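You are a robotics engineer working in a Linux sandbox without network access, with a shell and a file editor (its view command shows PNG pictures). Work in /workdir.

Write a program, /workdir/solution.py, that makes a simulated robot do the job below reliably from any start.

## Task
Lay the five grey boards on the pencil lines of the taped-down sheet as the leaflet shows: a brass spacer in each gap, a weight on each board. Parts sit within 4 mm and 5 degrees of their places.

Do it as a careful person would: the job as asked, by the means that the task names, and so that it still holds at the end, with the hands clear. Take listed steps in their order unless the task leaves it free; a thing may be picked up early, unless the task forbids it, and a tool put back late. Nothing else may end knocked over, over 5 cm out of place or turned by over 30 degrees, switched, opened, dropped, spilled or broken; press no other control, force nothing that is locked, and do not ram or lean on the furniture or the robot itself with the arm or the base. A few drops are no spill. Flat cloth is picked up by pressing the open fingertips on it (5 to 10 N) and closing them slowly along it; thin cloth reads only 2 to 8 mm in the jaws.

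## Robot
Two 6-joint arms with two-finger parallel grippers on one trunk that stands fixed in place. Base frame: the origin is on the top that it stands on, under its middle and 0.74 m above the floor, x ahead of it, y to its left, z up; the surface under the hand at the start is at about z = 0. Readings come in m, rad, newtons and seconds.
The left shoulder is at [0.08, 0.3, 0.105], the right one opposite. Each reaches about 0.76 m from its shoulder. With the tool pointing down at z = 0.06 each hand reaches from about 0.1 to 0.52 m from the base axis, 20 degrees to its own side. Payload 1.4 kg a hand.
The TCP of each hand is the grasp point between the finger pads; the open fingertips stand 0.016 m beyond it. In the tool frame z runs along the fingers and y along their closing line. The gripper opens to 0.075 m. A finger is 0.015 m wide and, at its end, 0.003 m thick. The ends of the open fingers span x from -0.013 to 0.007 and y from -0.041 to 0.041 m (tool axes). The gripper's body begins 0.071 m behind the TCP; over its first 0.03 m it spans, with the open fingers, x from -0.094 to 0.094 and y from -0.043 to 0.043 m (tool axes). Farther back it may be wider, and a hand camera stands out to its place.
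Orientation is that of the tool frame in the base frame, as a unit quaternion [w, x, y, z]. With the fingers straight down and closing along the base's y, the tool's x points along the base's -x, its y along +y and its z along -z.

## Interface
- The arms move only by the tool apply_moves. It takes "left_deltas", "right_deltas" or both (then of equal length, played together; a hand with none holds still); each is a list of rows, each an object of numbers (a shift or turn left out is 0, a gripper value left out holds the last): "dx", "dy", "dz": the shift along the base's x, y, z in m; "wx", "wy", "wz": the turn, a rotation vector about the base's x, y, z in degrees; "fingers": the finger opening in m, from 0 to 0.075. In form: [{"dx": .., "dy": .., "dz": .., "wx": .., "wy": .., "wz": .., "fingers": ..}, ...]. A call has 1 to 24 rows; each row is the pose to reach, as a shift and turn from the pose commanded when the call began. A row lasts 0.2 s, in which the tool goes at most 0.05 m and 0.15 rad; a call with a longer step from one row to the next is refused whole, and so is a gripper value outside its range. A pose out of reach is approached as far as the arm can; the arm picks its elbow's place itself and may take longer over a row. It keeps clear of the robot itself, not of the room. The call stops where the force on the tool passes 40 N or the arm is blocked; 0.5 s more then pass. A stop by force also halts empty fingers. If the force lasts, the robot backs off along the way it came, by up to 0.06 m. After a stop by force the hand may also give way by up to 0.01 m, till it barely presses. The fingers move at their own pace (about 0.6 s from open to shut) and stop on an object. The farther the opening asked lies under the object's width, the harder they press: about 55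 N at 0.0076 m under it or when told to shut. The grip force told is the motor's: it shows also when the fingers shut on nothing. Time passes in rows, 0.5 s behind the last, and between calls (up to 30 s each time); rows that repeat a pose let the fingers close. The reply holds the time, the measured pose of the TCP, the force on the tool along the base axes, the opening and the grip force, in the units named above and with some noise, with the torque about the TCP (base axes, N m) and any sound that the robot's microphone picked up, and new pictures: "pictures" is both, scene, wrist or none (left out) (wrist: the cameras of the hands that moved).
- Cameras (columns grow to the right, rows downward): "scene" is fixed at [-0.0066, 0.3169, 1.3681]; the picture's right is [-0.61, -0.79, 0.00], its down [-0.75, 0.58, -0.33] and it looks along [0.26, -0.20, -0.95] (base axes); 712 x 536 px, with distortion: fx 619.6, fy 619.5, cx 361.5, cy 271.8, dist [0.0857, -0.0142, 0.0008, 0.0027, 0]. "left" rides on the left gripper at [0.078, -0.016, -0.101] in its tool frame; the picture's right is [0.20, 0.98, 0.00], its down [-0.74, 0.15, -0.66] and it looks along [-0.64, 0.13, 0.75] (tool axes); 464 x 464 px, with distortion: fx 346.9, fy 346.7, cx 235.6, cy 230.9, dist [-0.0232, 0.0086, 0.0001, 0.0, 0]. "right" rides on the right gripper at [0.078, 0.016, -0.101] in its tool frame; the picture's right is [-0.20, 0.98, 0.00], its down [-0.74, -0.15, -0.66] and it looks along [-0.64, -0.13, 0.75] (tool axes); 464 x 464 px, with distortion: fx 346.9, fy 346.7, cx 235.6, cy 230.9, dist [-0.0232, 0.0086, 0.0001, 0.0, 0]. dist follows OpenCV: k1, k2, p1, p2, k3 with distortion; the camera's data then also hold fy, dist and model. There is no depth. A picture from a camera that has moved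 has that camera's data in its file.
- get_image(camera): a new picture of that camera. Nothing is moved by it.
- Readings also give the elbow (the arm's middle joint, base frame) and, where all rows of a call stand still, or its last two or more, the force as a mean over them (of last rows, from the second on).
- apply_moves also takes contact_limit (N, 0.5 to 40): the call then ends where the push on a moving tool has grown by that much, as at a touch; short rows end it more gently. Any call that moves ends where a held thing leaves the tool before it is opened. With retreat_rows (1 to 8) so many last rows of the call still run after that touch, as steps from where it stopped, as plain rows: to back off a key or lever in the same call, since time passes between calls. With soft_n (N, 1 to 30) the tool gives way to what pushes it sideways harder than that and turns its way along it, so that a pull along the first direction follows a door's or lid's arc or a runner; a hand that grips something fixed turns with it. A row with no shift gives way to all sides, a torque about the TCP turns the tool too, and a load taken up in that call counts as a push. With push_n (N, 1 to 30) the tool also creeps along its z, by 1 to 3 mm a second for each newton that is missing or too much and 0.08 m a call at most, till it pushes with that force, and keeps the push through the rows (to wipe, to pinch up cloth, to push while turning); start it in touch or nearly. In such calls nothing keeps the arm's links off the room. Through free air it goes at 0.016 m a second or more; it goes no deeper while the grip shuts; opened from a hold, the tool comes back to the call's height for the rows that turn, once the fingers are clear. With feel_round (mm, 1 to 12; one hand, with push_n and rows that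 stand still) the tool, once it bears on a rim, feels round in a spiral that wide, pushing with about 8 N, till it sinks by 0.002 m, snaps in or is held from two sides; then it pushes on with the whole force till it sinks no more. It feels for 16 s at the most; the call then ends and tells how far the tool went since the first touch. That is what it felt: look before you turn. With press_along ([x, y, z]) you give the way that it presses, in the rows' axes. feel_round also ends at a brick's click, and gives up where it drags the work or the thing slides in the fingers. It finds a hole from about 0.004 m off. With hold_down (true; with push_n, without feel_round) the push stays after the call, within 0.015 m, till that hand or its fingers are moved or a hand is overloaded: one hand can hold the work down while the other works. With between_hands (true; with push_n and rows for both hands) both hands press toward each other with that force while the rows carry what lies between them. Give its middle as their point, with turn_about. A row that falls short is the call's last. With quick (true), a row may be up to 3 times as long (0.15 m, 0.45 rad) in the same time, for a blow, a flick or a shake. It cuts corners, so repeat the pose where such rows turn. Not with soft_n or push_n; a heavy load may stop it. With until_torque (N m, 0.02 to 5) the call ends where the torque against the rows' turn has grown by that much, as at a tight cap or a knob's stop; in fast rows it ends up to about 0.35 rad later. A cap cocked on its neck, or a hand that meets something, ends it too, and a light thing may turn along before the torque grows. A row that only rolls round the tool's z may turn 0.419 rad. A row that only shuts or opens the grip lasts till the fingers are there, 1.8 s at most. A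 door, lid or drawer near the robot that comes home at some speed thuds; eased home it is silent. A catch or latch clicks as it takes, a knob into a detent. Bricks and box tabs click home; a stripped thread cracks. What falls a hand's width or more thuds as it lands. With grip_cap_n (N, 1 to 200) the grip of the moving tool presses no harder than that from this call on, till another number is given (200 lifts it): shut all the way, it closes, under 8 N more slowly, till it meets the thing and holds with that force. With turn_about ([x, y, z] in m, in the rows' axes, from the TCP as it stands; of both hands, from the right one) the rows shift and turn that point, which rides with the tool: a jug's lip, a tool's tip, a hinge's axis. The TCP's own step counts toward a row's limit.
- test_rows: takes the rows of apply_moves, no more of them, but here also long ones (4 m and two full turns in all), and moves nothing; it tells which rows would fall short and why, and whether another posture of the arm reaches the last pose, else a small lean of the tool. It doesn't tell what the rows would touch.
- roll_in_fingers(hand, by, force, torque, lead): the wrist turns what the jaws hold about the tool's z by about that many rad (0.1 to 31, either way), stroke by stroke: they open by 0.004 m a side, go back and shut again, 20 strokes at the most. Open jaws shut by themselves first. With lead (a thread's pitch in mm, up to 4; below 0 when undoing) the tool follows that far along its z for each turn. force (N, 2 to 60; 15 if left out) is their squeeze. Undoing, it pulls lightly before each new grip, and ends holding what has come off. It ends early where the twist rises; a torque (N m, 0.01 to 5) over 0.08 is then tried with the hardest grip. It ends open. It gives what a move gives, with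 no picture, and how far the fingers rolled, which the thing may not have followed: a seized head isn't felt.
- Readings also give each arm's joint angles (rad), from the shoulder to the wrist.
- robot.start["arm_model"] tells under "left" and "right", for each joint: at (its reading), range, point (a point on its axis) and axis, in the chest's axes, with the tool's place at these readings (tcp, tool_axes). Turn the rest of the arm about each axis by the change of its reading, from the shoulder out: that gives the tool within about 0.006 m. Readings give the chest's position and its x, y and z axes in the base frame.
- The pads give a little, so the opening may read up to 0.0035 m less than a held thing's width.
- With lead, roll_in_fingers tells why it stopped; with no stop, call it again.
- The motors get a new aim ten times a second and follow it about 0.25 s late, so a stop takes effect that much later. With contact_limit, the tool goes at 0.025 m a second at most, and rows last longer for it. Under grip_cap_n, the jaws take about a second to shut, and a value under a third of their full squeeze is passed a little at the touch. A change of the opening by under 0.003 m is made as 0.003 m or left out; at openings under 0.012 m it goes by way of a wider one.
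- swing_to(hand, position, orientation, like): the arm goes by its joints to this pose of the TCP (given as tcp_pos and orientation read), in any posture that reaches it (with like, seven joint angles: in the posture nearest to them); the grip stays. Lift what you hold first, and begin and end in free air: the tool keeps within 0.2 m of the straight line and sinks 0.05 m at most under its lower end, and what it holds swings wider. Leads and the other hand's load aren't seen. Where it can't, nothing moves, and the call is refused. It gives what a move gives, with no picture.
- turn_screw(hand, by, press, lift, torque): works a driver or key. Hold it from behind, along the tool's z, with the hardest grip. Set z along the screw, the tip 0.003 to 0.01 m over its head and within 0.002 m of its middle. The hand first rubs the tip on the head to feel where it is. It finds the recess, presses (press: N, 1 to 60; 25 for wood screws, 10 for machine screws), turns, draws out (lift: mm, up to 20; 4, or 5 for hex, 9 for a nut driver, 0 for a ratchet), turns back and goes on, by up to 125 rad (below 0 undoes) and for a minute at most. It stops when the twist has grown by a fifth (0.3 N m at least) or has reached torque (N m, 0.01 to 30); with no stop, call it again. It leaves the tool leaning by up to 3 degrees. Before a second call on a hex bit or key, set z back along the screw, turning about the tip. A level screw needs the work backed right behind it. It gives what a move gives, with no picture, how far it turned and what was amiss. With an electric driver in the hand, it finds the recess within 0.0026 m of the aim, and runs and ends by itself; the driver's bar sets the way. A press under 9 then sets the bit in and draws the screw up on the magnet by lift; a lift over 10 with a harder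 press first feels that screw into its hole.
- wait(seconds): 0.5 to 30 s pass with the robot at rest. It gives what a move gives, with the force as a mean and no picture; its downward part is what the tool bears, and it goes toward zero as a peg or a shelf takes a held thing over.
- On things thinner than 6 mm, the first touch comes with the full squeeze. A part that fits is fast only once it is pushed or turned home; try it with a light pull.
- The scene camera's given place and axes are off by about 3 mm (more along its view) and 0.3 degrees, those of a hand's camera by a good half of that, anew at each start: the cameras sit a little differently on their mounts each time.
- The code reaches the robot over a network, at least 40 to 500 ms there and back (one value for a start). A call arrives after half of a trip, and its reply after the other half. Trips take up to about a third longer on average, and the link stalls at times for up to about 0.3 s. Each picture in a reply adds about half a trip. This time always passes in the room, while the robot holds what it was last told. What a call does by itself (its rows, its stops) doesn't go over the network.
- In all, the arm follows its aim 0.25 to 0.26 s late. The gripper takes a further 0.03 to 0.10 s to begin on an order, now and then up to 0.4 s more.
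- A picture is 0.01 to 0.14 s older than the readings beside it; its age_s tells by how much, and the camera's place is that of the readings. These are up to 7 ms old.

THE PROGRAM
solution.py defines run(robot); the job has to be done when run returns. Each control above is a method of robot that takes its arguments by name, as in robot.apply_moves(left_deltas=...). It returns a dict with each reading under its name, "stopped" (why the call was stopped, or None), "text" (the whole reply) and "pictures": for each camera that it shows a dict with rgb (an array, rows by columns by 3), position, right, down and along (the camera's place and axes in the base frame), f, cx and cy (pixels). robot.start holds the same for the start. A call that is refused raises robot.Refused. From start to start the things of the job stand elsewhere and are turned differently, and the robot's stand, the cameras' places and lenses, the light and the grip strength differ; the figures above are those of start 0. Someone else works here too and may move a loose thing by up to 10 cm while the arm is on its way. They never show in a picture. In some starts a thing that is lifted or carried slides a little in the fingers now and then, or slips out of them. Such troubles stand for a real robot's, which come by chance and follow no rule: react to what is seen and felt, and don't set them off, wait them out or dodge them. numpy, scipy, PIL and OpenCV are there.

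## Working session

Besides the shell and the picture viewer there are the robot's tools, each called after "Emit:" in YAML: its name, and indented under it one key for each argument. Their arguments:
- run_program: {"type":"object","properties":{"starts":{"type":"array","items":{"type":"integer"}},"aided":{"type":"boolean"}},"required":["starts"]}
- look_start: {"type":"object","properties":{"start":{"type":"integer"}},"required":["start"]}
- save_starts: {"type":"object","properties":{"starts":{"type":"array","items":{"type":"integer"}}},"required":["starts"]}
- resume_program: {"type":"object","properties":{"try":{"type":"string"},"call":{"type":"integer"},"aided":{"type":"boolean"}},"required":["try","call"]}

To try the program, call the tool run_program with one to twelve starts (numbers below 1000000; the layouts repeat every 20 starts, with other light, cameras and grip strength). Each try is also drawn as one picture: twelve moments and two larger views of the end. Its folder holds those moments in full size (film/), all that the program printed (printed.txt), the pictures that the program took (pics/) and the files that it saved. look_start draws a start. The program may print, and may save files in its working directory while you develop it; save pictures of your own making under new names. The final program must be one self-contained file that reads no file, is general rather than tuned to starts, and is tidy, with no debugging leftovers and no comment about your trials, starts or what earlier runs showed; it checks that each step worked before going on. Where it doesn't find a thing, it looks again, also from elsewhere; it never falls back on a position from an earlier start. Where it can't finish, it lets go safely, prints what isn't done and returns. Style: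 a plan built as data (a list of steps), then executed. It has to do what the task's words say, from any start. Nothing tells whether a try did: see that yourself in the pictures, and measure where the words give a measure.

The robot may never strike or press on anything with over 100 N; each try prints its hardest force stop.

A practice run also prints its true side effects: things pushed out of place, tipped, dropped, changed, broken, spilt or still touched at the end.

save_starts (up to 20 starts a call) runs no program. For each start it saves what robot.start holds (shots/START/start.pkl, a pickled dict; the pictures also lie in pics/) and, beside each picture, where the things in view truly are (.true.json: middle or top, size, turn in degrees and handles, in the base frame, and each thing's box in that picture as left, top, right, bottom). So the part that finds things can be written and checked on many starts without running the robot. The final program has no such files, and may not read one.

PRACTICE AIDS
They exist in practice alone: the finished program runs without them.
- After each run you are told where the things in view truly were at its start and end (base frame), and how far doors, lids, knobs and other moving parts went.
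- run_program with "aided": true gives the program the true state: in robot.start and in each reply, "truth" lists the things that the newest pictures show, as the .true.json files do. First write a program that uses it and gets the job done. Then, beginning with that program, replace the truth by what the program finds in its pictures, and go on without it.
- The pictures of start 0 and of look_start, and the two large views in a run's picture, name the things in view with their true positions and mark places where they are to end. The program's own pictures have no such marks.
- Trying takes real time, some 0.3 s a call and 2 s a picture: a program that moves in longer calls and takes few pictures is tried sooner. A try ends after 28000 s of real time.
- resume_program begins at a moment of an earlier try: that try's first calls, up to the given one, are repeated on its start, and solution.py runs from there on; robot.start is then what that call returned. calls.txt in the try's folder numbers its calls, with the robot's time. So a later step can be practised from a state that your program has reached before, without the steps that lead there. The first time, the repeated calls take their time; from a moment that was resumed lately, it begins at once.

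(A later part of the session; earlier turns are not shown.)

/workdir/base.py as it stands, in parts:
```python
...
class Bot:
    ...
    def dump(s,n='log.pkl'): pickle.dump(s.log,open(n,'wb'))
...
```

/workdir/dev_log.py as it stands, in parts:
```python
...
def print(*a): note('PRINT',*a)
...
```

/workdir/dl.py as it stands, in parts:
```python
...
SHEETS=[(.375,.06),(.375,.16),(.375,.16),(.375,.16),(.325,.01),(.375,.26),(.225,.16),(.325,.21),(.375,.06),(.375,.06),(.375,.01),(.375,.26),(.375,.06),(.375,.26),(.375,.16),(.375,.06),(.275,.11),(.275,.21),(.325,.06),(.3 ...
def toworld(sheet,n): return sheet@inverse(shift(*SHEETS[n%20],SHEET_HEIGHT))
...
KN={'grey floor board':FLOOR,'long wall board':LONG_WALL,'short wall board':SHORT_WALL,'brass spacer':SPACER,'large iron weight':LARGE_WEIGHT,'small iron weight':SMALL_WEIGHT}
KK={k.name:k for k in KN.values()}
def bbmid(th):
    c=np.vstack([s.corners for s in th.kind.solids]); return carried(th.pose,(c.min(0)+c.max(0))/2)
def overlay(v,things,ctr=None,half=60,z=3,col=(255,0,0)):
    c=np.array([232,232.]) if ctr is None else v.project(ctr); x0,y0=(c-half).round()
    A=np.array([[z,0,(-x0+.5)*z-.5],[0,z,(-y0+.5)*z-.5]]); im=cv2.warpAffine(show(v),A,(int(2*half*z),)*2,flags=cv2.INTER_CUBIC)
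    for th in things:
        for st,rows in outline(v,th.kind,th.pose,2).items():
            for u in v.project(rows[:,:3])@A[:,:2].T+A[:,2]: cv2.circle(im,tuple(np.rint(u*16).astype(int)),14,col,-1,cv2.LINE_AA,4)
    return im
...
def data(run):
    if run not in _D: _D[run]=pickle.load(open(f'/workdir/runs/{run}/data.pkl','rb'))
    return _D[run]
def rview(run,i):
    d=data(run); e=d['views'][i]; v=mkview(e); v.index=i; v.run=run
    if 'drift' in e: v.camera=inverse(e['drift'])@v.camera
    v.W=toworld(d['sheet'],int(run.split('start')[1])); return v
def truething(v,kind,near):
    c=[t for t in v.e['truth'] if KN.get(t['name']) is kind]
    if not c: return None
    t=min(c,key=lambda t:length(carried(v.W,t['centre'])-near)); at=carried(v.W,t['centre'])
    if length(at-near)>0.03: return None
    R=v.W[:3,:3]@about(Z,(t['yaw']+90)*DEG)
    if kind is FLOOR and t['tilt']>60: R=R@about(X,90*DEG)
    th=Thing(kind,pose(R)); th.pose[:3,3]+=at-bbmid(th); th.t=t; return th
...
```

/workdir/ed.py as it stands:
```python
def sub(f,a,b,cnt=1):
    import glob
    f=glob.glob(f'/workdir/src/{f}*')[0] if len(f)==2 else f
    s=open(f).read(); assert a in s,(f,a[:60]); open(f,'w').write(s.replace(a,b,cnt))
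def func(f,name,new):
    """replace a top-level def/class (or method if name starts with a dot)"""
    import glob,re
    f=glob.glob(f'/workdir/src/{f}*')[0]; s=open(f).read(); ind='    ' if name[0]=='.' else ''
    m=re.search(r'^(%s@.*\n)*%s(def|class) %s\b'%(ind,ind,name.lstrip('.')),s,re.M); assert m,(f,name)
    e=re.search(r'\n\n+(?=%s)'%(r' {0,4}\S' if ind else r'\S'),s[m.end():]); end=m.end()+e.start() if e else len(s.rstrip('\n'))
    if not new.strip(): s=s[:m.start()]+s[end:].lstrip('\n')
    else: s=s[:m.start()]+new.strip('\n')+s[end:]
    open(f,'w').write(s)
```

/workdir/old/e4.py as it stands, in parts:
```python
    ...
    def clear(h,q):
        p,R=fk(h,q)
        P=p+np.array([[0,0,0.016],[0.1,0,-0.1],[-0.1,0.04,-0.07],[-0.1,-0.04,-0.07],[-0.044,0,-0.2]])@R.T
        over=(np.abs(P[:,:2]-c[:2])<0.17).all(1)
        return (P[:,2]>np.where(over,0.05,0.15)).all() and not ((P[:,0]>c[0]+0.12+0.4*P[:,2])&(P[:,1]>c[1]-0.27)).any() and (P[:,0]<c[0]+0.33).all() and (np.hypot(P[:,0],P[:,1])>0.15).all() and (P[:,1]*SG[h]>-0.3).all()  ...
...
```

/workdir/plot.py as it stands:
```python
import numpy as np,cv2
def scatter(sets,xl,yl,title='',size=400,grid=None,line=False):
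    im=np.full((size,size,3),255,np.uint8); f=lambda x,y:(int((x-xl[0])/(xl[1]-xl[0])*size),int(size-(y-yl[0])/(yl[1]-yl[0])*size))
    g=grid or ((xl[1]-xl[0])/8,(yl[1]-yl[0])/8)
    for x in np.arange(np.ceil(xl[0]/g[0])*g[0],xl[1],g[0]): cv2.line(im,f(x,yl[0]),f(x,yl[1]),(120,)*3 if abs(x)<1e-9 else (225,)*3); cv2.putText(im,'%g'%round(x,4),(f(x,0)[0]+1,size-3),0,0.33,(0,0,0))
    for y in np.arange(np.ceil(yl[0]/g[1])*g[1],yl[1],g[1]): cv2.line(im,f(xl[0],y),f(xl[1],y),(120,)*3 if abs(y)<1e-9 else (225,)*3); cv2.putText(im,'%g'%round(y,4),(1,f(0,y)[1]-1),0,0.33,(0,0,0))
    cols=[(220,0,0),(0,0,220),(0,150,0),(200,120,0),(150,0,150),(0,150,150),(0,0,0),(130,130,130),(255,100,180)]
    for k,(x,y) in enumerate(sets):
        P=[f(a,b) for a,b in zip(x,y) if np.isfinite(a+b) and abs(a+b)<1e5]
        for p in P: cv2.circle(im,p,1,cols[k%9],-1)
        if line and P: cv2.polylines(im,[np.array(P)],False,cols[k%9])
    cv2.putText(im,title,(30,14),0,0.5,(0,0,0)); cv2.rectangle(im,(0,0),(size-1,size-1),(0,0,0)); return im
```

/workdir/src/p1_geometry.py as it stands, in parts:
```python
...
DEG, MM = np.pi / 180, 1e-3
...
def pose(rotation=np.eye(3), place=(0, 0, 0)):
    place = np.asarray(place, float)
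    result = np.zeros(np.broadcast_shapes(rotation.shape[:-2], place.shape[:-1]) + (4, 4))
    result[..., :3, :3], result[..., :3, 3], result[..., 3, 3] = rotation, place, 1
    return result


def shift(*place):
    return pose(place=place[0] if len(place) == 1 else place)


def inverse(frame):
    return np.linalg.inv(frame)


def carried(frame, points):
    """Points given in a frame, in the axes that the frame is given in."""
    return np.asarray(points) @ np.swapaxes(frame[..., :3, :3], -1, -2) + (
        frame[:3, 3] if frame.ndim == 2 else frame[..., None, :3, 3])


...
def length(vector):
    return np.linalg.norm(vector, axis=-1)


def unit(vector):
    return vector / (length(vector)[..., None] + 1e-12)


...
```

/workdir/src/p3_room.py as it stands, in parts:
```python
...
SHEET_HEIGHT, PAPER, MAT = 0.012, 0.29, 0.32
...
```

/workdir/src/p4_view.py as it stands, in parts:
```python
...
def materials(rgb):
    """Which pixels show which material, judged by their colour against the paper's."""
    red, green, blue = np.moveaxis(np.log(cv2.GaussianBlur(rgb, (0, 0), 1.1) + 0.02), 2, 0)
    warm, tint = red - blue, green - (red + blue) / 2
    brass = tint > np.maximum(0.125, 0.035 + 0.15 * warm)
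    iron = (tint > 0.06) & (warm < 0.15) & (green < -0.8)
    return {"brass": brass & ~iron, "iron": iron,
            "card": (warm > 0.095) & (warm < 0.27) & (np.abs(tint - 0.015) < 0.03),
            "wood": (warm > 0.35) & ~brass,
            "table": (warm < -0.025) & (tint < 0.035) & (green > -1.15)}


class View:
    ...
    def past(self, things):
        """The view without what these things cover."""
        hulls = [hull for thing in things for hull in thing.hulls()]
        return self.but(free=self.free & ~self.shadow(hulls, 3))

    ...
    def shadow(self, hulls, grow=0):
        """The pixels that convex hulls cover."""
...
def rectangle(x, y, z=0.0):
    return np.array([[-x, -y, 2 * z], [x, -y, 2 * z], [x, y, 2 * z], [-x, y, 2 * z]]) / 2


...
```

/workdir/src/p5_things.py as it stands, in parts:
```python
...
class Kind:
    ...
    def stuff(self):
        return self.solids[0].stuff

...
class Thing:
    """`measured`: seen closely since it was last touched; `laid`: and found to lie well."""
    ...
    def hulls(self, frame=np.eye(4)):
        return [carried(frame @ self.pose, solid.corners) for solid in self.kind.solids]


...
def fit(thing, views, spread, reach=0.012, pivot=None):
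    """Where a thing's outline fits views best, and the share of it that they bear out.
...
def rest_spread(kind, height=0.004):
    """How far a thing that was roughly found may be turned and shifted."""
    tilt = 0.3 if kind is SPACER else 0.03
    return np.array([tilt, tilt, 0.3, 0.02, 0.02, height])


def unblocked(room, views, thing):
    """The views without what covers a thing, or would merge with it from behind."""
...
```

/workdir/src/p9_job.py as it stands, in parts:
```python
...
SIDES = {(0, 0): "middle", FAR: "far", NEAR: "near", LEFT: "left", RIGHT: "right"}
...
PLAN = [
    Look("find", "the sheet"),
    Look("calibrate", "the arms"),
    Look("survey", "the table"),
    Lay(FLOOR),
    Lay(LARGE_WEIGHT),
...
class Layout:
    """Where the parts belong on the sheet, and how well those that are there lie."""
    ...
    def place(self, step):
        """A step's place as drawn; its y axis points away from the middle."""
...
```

View /workdir/v/a.png

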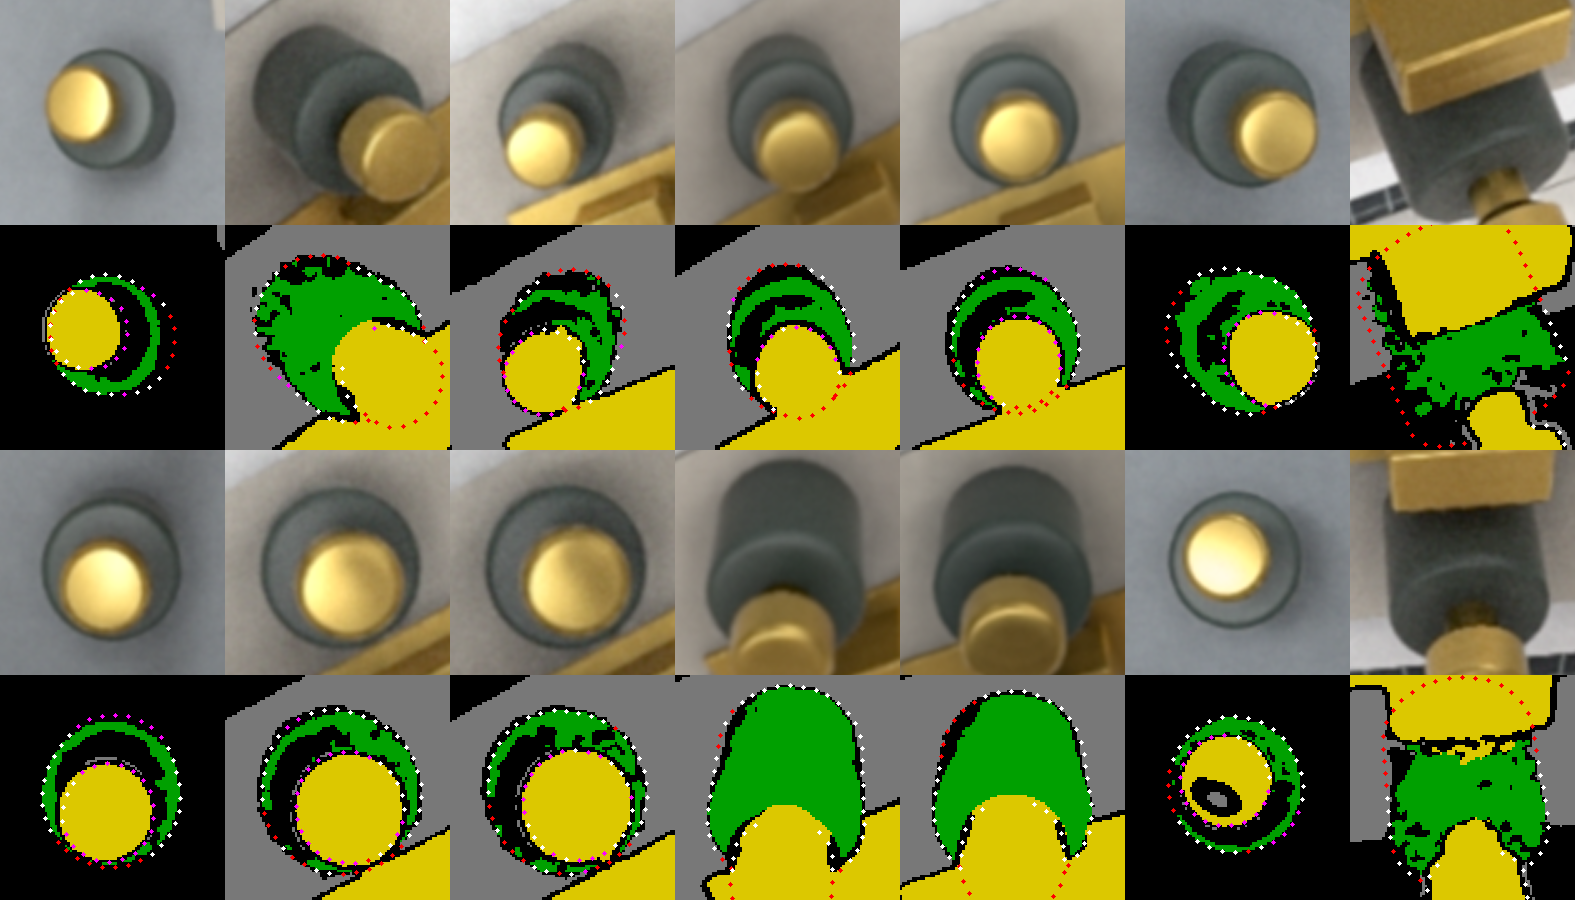

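```bash
cd /workdir && cat > t70.py <<'E'
from dl import *
import os
runs=[r for r in sorted(os.listdir('runs')) if r[:3] in ('019','021') and os.path.exists(f'runs/{r}/data.pkl')]
IN=[];OUT=[];FAR_=[]; rng=np.random.default_rng(0)
for run in runs:
    d=data(run)
    for tag,name,vs,p0,p1,b in d['fits'] or []:
        if tag!='locate' or 'weight' not in name or rng.random()<.4: continue
        th=Thing(KK[name],p1)
        for i in vs:
            v=rview(run,i); rgb=v.picture['rgb'].astype(np.float32)/np.float32(v.e['white'])
            r,g,bl=np.moveaxis(np.log(cv2.GaussianBlur(rgb,(0,0),1.1)+.02),2,0); F=np.stack([r-bl,g-(r+bl)/2,g],-1)
            others=[Thing(KK[n],p) for n,p,_,_ in v.e['things']]; others=[o for o in others if not o.flat and length(o.middle-th.middle)>.01]
            H=th.hulls(); free=v.past(others).free
            ins=v.shadow(H[:1],-2)&~v.shadow(H[1:],3)&free; out=v.shadow(H,20)&~v.shadow(H,3)&free; far=~v.shadow(H,20)&free
            for L,m in((IN,ins),(OUT,out),(FAR_,far)):
                x=F[m]
                if len(x): L.append(x[rng.integers(len(x),size=300)])
    _D=globals()['data'].__globals__['_D']; _D.clear()
IN,OUT,FAR_=map(np.vstack,(IN,OUT,FAR_)); pickle.dump((IN,OUT,FAR_),open('v/iron.pkl','wb'))
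S=lambda a,b:[(X_[::6,a],X_[::6,b]) for X_ in (FAR_,OUT,IN)]
cv2.imwrite('v/a.png',np.hstack([scatter(S(1,2),(-.08,.24),(-3,.2),'tint/green',600),scatter(S(1,0),(-.08,.24),(-.4,.4),'tint/warm',600)])[...,::-1])
for t in (.06,.05,.04,.03,.02):
  for gm in (-.8,-.5):
    f=lambda F:((F[:,1]>t)&(F[:,0]<.15)&(F[:,2]<gm)).mean().round(3); print(t,gm,f(IN),f(OUT),f(FAR_))
E
python3 t70.py
```

```text
0.06 -0.8 0.88 0.0 0.002
0.06 -0.5 0.882 0.0 0.002
0.05 -0.8 0.921 0.0 0.003
0.05 -0.5 0.924 0.001 0.003
0.04 -0.8 0.944 0.002 0.006
0.04 -0.5 0.948 0.002 0.006
0.03 -0.8 0.956 0.008 0.016
0.03 -0.5 0.96 0.009 0.017
0.02 -0.8 0.96 0.034 0.035
0.02 -0.5 0.964 0.082 0.049
```

View /workdir/v/a.png

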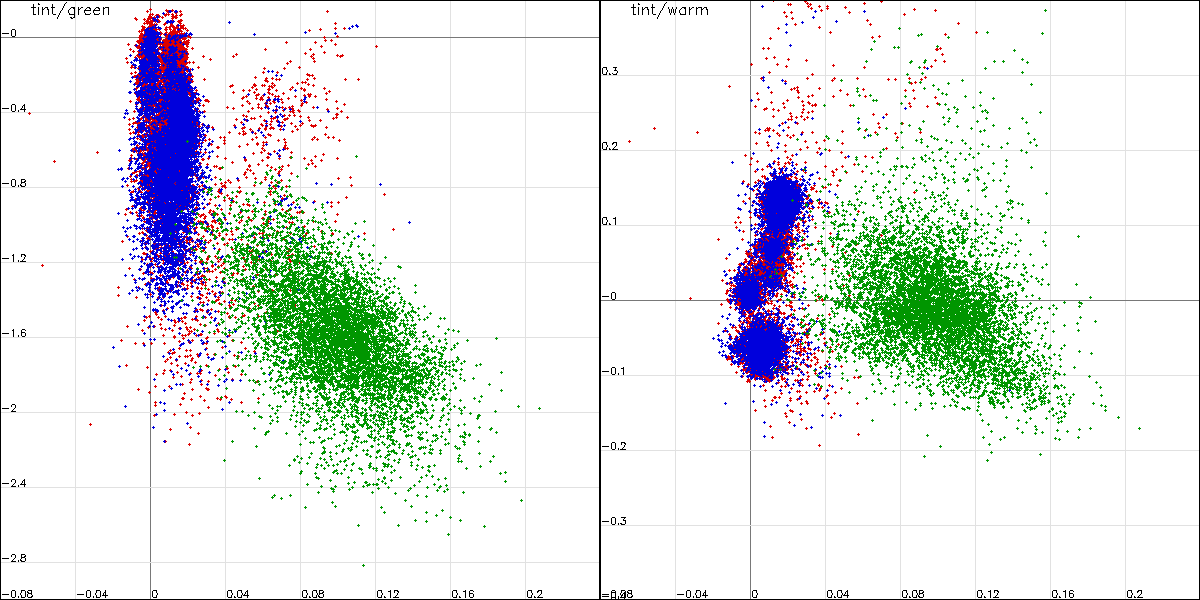

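```bash
cd /workdir && cat > t71.py <<'E'
from dl import *
import dl,os
runs=[r for r in sorted(os.listdir('runs')) if r[:3] in ('019','021') and os.path.exists(f'runs/{r}/data.pkl')]
class Rm: pass
def mat(t,w):
    def materials(rgb):
        red, green, blue = np.moveaxis(np.log(cv2.GaussianBlur(rgb, (0, 0), 1.1) + 0.02), 2, 0)
        warm, tint = red - blue, green - (red + blue) / 2
        brass = tint > np.maximum(0.125, 0.035 + 0.15 * warm)
        iron = (tint > t) & (warm < w) & (green < -0.8)
        return {"brass": brass & ~iron, "iron": iron,"card": (warm > 0.095) & (warm < 0.27) & (np.abs(tint - 0.015) < 0.03)}
    return materials
R={}
for run in runs:
    d=data(run); W=toworld(d['sheet'],int(run.split('start')[1]))
    for tag,name,vs,p0,p1,b in d['fits'] or []:
        if tag!='locate' or 'weight' not in name: continue
        on=np.abs(carried(inverse(d['sheet']),p1[:3,3])[:2]).max()<.16
        for var in ((.06,.15,0),(.04,.15,0),(.04,.15,1),(.035,.17,0)):
            dl.materials=mat(*var[:2]); V=[rview(run,i) for i in vs]
            for v in V:
                v.doubt=(.25 if 'drift' in v.e and np.abs(v.e['drift']-np.eye(4)).max()>0 else .7)*MM
                v.stuff['brass']|=v.glare&~v.shadow([carried(d['sheet'],rectangle(PAPER,PAPER))],3)
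            V[-1].doubt=.1*MM
            room=Rm(); room.things=[Thing(KK[n],p) for n,p,_,_ in V[-1].e['things']]; th=min([o for o in room.things if o.kind.name==name],key=lambda o:length(o.pose[:3,3]-p0[:3,3])); th.pose=p0
            U=[v.past([o for o in room.things if o is not th and not o.flat]) for v in V] if var[2] else unblocked(room,V,th)
            fr,bo=fit(th,U,rest_spread(th.kind,.0003 if on else .004),.008 if on else .015)
            m=carried(inverse(W),bbmid(Thing(th.kind,fr))); c=[t for t in V[-1].e['truth'] if KN.get(t['name']) is th.kind and length(np.array(t['centre'])-m)<0.01]
            if c: R.setdefault((name,on,var),[]).append([bo,*(m-c[0]['centre'])*1e3])
    dl._D.clear()
for k in sorted(R): a=np.array(R[k]); print(k,len(a),np.percentile(a[:,0],[0,5,25,50]).round(2),a[:,1:].mean(0).round(2),a[:,1:].std(0).round(2),length(a[:,1:3]).max().round(1))
E
time python3 t71.py
```

```text
('large weight', np.False_, (0.035, 0.17, 0)) 13 [0.86 0.89 0.91 0.91] [ 0.39  0.01 -0.16] [0.53 0.95 0.51] 1.9
('large weight', np.False_, (0.04, 0.15, 0)) 13 [0.84 0.88 0.91 0.91] [ 0.43  0.01 -0.21] [0.52 0.96 0.52] 1.9
('large weight', np.False_, (0.04, 0.15, 1)) 13 [0.84 0.88 0.91 0.91] [ 0.43  0.01 -0.2 ] [0.53 0.96 0.51] 1.9
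('large weight', np.False_, (0.06, 0.15, 0)) 13 [0.78 0.79 0.83 0.89] [ 0.77  0.02 -0.56] [0.57 1.02 0.57] 2.0
('large weight', np.True_, (0.035, 0.17, 0)) 15 [0.84 0.85 0.88 0.89] [ 0.01  0.14 -0.02] [0.36 0.3  0.08] 0.8
('large weight', np.True_, (0.04, 0.15, 0)) 15 [0.83 0.85 0.87 0.89] [ 0.02  0.15 -0.03] [0.36 0.29 0.08] 0.8
('large weight', np.True_, (0.04, 0.15, 1)) 15 [0.83 0.85 0.87 0.89] [ 0.02  0.15 -0.03] [0.36 0.29 0.08] 0.8
('large weight', np.True_, (0.06, 0.15, 0)) 15 [0.72 0.72 0.75 0.78] [ 0.14  0.18 -0.12] [0.38 0.29 0.09] 0.8
('small weight', np.False_, (0.035, 0.17, 0)) 45 [0.57 0.76 0.86 0.9 ] [ 0.2  -0.23  0.03] [0.78 0.92 0.89] 2.8
('small weight', np.False_, (0.04, 0.15, 0)) 45 [0.57 0.67 0.85 0.89] [ 0.23 -0.24 -0.01] [0.8  0.94 0.91] 2.9
('small weight', np.False_, (0.04, 0.15, 1)) 45 [0.57 0.67 0.85 0.89] [ 0.23 -0.24 -0.01] [0.8  0.94 0.91] 2.9
('small weight', np.False_, (0.06, 0.15, 0)) 45 [0.42 0.63 0.83 0.87] [ 0.46 -0.31 -0.26] [0.85 1.01 0.9 ] 3.1
('small weight', np.True_, (0.035, 0.17, 0)) 57 [0.61 0.66 0.76 0.81] [0.21 0.24 0.03] [0.46 0.47 0.25] 1.5
('small weight', np.True_, (0.04, 0.15, 0)) 57 [0.6  0.64 0.76 0.8 ] [0.23 0.24 0.02] [0.46 0.47 0.25] 1.5
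('small weight', np.True_, (0.04, 0.15, 1)) 57 [0.64 0.7  0.76 0.82] [0.24 0.24 0.02] [0.46 0.47 0.25] 1.5
('small weight', np.True_, (0.06, 0.15, 0)) 57 [0.5  0.52 0.66 0.76] [ 0.33  0.24 -0.01] [0.46 0.47 0.25] 1.6
real	0m57.526s
user	0m57.098s
sys	0m0.522s
```

```bash
cd /workdir && python3 - <<'E'
from ed import *
sub('p4','iron = (tint > 0.06)','iron = (tint > 0.038)')
E
ls runs/021_start117 runs/021_start117/pics | head -20; cat runs/021_start117/printed.txt | head; cat > t72.py <<'E'
from dl import *
import os,dl
runs=[r for r in sorted(os.listdir('runs')) if r[:3] in sys.argv[1:] and os.path.exists(f'runs/{r}/data.pkl')]
for run in runs:
    d=data(run); W=toworld(d['sheet'],int(run.split('start')[1]))
    for tag,name,vs,p0,p1,b in d['fits'] or []:
        if tag!='locate': continue
        tr=d['views'][vs[-1]]['truth'] or []; th=Thing(KK[name],p1); m=carried(inverse(W),bbmid(th))
        c=[t for t in tr if KN.get(t['name']) is th.kind and length(np.array(t['centre'])-m)<0.01]
        on=np.abs(carried(inverse(d['sheet']),bbmid(th))[:2]).max()<.16
        if c and on:
            e=(m-c[0]['centre'])*1e3
            if length(e[:2])>1.7: print(run,name,vs,round(b,2),e.round(1),'tilt',c[0]['tilt'],round(np.arccos(min(1,abs(p1[2,2])))/DEG),(carried(inverse(d['sheet']),bbmid(th))*1e3).round())
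    dl._D.clear()
E
python3 t72.py 019 021
```

```text
runs/021_start117:
calls.txt
data.pkl
events.txt
film
film.png
pics
printed.txt
solution.py

runs/021_start117/pics:
000_left.json
000_left.png
000_right.json
000_right.png
000_scene.json
000_scene.png
004_scene.json
004_scene.png
007_left.json
019_start107 short wall [105, 106] 0.79 [ 1.4 -2.3 -0.1] tilt 0 1 [-95.  -1.   1.]
019_start107 short wall [109, 110] 0.87 [ 1.2 -1.6  0. ] tilt 0 0 [-95.  -1.   1.]
019_start107 short wall [111, 112] 0.88 [ 1.2 -2.3 -0.6] tilt 0 0 [-95.  -1.   0.]
019_start107 spacer [122, 123] 0.9 [ 1.9  0.  -0.3] tilt 1 2 [70. -1. 12.]
019_start107 spacer [143, 144] 0.79 [ 1.7 -0.5 -0.4] tilt 1 1 [-66.   1.  12.]
019_start107 spacer [166, 167] 0.87 [ 1.6 -0.5 -0.3] tilt 1 2 [-66.   1.  12.]
019_start113 short wall [170, 171] 0.73 [1.7 1.1 0.1] tilt 0 0 [99.  1.  1.]
019_start118 spacer [104, 105] 0.8 [-2.2  0.7 -0.8] tilt 1 0 [67.  2. 11.]
021_start102 spacer [103, 104] 0.91 [ 1.7 -0.7 -1.1] tilt 1 5 [69. -1. 11.]
021_start108 short wall [95, 96] 0.88 [ 0.1  2.  -0. ] tilt 0 0 [-99.   2.   1.]
021_start109 spacer [151, 152] 0.71 [ 2.4 -4.6 -2.6] tilt 1 1 [-70.  -5.   9.]
021_start109 spacer [153, 154] 0.68 [ 2.  -4.8 -2.6] tilt 1 1 [-70.  -5.   9.]
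021_start109 spacer [159, 160] 0.71 [ 1.2 -4.3 -2.7] tilt 1 1 [-70.  -0.   9.]
021_start109 spacer [163, 164] 0.8 [ 2.6 -2.9 -1.7] tilt 1 3 [-68.   1.  10.]
021_start109 spacer [195, 196] 0.88 [ 0.9 -1.9 -1.7] tilt 1 1 [-69.   2.  10.]
021_start109 spacer [199, 200] 0.87 [ 0.5 -2.2 -2. ] tilt 1 2 [-69.  -1.  10.]
```

```bash
cd /workdir && cat > t73.py <<'E'
from dl import *
def pan(run,vs):
    d=data(run); f=[f for f in d['fits'] if f[2]==vs][0]; th=Thing(KK[f[1]],f[4]); out=[]
    for i in vs:
        v=rview(run,i); t=truething(v,th.kind,th.middle)
        print(run,i,v.name,'ray',unit(th.middle-v.place).round(2),round(length(th.middle-v.place),2),'drift',(1e3*(carried(v.e['drift'],th.middle)-th.middle)).round(1))
        im=overlay(v,[th],th.middle,130,1.5)
        A=overlay(v,[t],th.middle,130,1.5,(0,255,0)); m=(A[...,1]>200)&(A[...,0]<80); im[m]=A[m]; out.append(im)
    return np.vstack(out)
cv2.imwrite('v/a.png',np.hstack([pan(*a) for a in [('021_start109',[151,152]),('021_start109',[163,164]),('019_start107',[105,106]),('021_start108',[95,96])]])[...,::-1])
E
python3 t73.py
```

```text
021_start109 151 left ray [ 0.08 -0.79 -0.61] 0.2 drift [-2.2  0.1  0.2]
021_start109 152 left ray [ 0.11 -0.93 -0.36] 0.17 drift [0.1 0.1 0.1]
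021_start109 163 left ray [ 0.08 -0.75 -0.65] 0.19 drift [-2.1  0.3  0.3]
021_start109 164 left ray [ 0.11 -0.91 -0.39] 0.17 drift [-1.5  0.4 -0. ]
019_start107 105 left ray [ 0.01 -0.72 -0.69] 0.11 drift [-0.6  0.2  0.1]
019_start107 106 left ray [ 0.27 -0.5  -0.82] 0.13 drift [-1.2  0.3 -0. ]
021_start108 95 right ray [ 0.46  0.45 -0.77] 0.13 drift [-0.9 -0.7 -0.3]
021_start108 96 right ray [ 0.23  0.63 -0.74] 0.12 drift [-1.2 -0.7  0.2]
```

View /workdir/v/a.png

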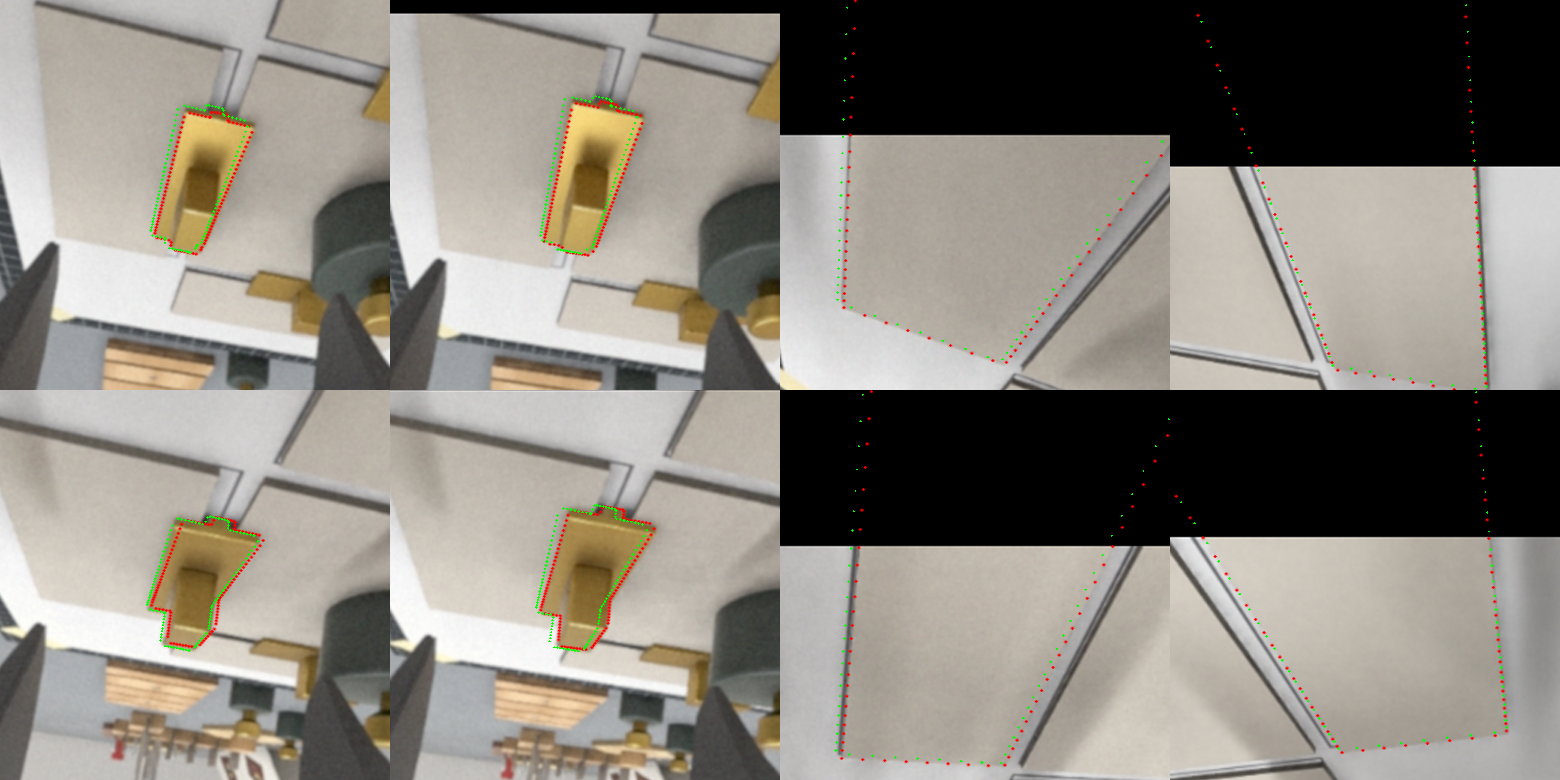

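```bash
cd /workdir && cat > t74.py <<'E'
from dl import *
import os,dl
runs=[r for r in sorted(os.listdir('runs')) if r[:3] in sys.argv[1:] and os.path.exists(f'runs/{r}/data.pkl')]
steps=[s for s in PLAN if isinstance(s,Lay)]
print(' '*12,' '.join('%7s'%(s.kind.name[0]+s.kind.name.split()[-1][:2]+SIDES[s.side][0]) for s in steps)); A=[]
for run in runs:
    d=data(run); n=int(run.split('start')[1]); L=Layout(shift(*SHEETS[n%20],SHEET_HEIGHT)); W=toworld(d['sheet'],n); row=[]
    if sum(l for _,_,l in d['things'])<13: continue
    for s in steps:
        P=L.place(s); want=bbmid(Thing(s.kind,P)); t=None
        for e in d['views'][::-1]:
            c=[t for t in e['truth'] or [] if KN.get(t['name']) is s.kind and length(np.array(t['centre'])-want)<.012]
            if c: t=c[0]; break
        if t is None: row.append('      -'); continue
        m=min((carried(inverse(W),bbmid(Thing(s.kind,p))) for nm,p,l in d['things'] if nm==s.kind.name),key=lambda m:length(m-want))
        e=(np.array(t['centre'])-want)*1e3; row.append('%3.1f/%3.1f'%(length(e[:2]),length((m-want)[:2])*1e3)); A.append((steps.index(s),*(e@P[:3,:3])[:2]))
    print(run,' '.join(row)); dl._D.clear()
A=np.array(A)
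for nm,f in(('mean along',lambda a:a[:,1].mean()),('sd along',lambda a:a[:,1].std()),('mean out',lambda a:a[:,2].mean()),('sd out',lambda a:a[:,2].std())): print('%12s'%nm,' '.join('%7.1f'%f(A[A[:,0]==i]) for i in range(14)))
E
python3 t74.py 019 021
```

```text
                fbom    lwem    lwar    lwal    swaf    swan    sspf    sspl    sspr    sspn    swef    swel    swer    swen
019_start104 1.0/0.7 1.0/0.7 3.2/2.6 2.0/2.1 1.0/0.6 2.0/1.6 1.0/1.8 1.0/1.1 1.4/1.6 1.0/1.0 3.2/2.5 2.2/1.9 1.0/1.6 1.4/0.9
019_start105 1.0/0.7 1.4/1.1 2.2/2.4 1.4/1.7 2.2/2.6 2.0/1.9 0.0/0.5 1.0/0.8 2.2/2.5 0.0/0.9 1.4/0.9 0.0/0.8 2.8/1.9 1.4/1.3
019_start106 1.0/1.2 3.2/2.8 2.2/2.4 2.2/1.7 2.8/2.8 2.2/2.1 2.2/1.8 2.2/0.8 1.0/0.7 2.0/2.3 1.0/0.7 2.2/1.9 0.0/0.6 0.0/0.3
019_start107 1.0/1.7 1.0/0.4 2.0/2.5 0.0/0.6 1.0/2.7 1.0/1.2 1.0/0.8 1.0/1.4 1.0/0.6 2.0/2.2 2.2/0.9 1.0/0.8 0.0/0.1 1.0/0.2
019_start111 1.0/0.6 1.0/1.2 1.0/1.3 2.0/2.6 2.0/2.3 0.0/0.9 1.0/0.3 1.0/0.0 2.2/0.7 1.4/0.9 1.0/1.2 2.2/1.1 0.0/0.8 0.0/0.7
019_start113 1.4/0.9 1.4/0.9 2.0/2.2 1.4/2.0 1.0/3.0 3.2/2.4 1.4/1.0 2.0/2.1 1.4/1.9 2.2/2.5 2.0/1.4 1.0/1.1 1.4/1.1 2.8/2.2
019_start116 1.0/1.1 1.0/1.5 1.0/1.3 3.0/2.1 1.0/1.7 2.0/2.7 0.0/0.5 1.4/0.9 1.0/0.9 1.4/1.1 1.4/1.0 1.0/1.1 2.2/1.9 1.0/0.5
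019_start118 0.0/0.7 1.0/0.9 2.0/1.9 2.0/2.4 3.0/2.7 1.0/1.0 1.0/1.5 2.2/2.4 1.4/0.8 0.0/0.8 2.2/2.2 1.0/0.9 3.2/2.6 2.2/2.0
021_start102 0.0/0.6 0.0/0.2 2.2/1.6 2.2/2.5 2.2/2.8 3.0/1.7 1.0/1.0 2.0/1.7 1.4/2.1 2.2/0.9 2.2/1.4 1.4/1.3 1.0/0.3 1.0/1.5
021_start109 1.0/1.1 0.0/0.5 2.0/1.4 2.0/1.7 0.0/1.1 3.0/2.9 1.0/1.7 0.0/0.6 2.8/2.8 1.4/2.0 3.2/2.3 2.2/2.3 1.0/0.3       -
021_start117 1.0/1.1 1.0/0.3 2.0/1.9 3.2/2.8 1.0/1.1 2.0/1.8 1.4/1.4 1.0/1.8 1.0/1.5 1.0/0.6 0.0/1.0 0.0/1.0 1.0/1.4 3.6/2.8
  mean along    -0.3    -0.5     0.2     0.1    -0.4     0.1    -0.2     0.4    -0.1     0.1     1.0    -0.3     0.8    -0.7
    sd along     0.6     1.1     0.6     0.7     0.9     0.5     0.9     0.8     1.2     1.0     0.9     0.9     1.0     1.1
    mean out    -0.1    -0.1     1.9     1.8     1.3     1.8    -0.1     0.8     0.5     0.6    -0.9    -0.1     0.2     1.0
      sd out     0.7     0.7     0.5     0.8     0.9     1.0     0.7     0.9     1.0     1.0     1.2     1.2     0.9     0.8
```

```bash
cd /workdir && cat > t75.py <<'E'
from dl import *
import os,dl
runs=[r for r in sorted(os.listdir('runs')) if r[:3] in sys.argv[1:] and os.path.exists(f'runs/{r}/data.pkl')]
for run in runs:
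    d=data(run); W=toworld(d['sheet'],int(run.split('start')[1])); row=[]
    for tag,name,vs,p0,p1,b in d['fits'] or []:
        if tag!='locate' or name!='spacer': continue
        tr=d['views'][vs[-1]]['truth'] or []; th=Thing(KK[name],p1); m=carried(inverse(W),bbmid(th))
        c=[t for t in tr if KN.get(t['name']) is th.kind and length(np.array(t['centre'])-m)<0.01]
        q=carried(inverse(d['sheet']),bbmid(th))
        if c and np.abs(q[:2]).max()<.08 and (c[0]['centre'][2]>.0245 or c[0]['tilt']>2 or m[2]>.0249 or p1[2,2]<np.cos(4*DEG)): row.append('%d:%.0f,t%d/%.1f,t%.0f'%(vs[0],c[0]['centre'][2]*1e3,c[0]['tilt'],m[2]*1e3,np.arccos(p1[2,2])/DEG))
    print(run,' '.join(row)); dl._D.clear()
E
python3 t75.py 019 021
```

```text
019_start102 
019_start104 122:24,t1/25.0,t2
019_start105 
019_start106 
019_start107 128:24,t1/24.9,t1 157:24,t1/25.1,t3 159:24,t1/25.5,t0 161:24,t1/25.1,t2
019_start108 
019_start109 
019_start111 133:24,t1/24.9,t4 135:24,t1/25.6,t1
019_start113 118:25,t9/25.3,t9 120:25,t9/25.8,t9 176:24,t1/25.1,t3 184:24,t1/25.3,t0 190:24,t1/24.9,t3
019_start116 
019_start117 
019_start118 
021_start102 103:24,t1/22.9,t5 126:26,t12/26.0,t10 128:26,t12/26.1,t12
021_start108 
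021_start109 141:24,t1/25.0,t3 143:24,t1/26.0,t1 206:24,t1/24.9,t3
021_start117 
```

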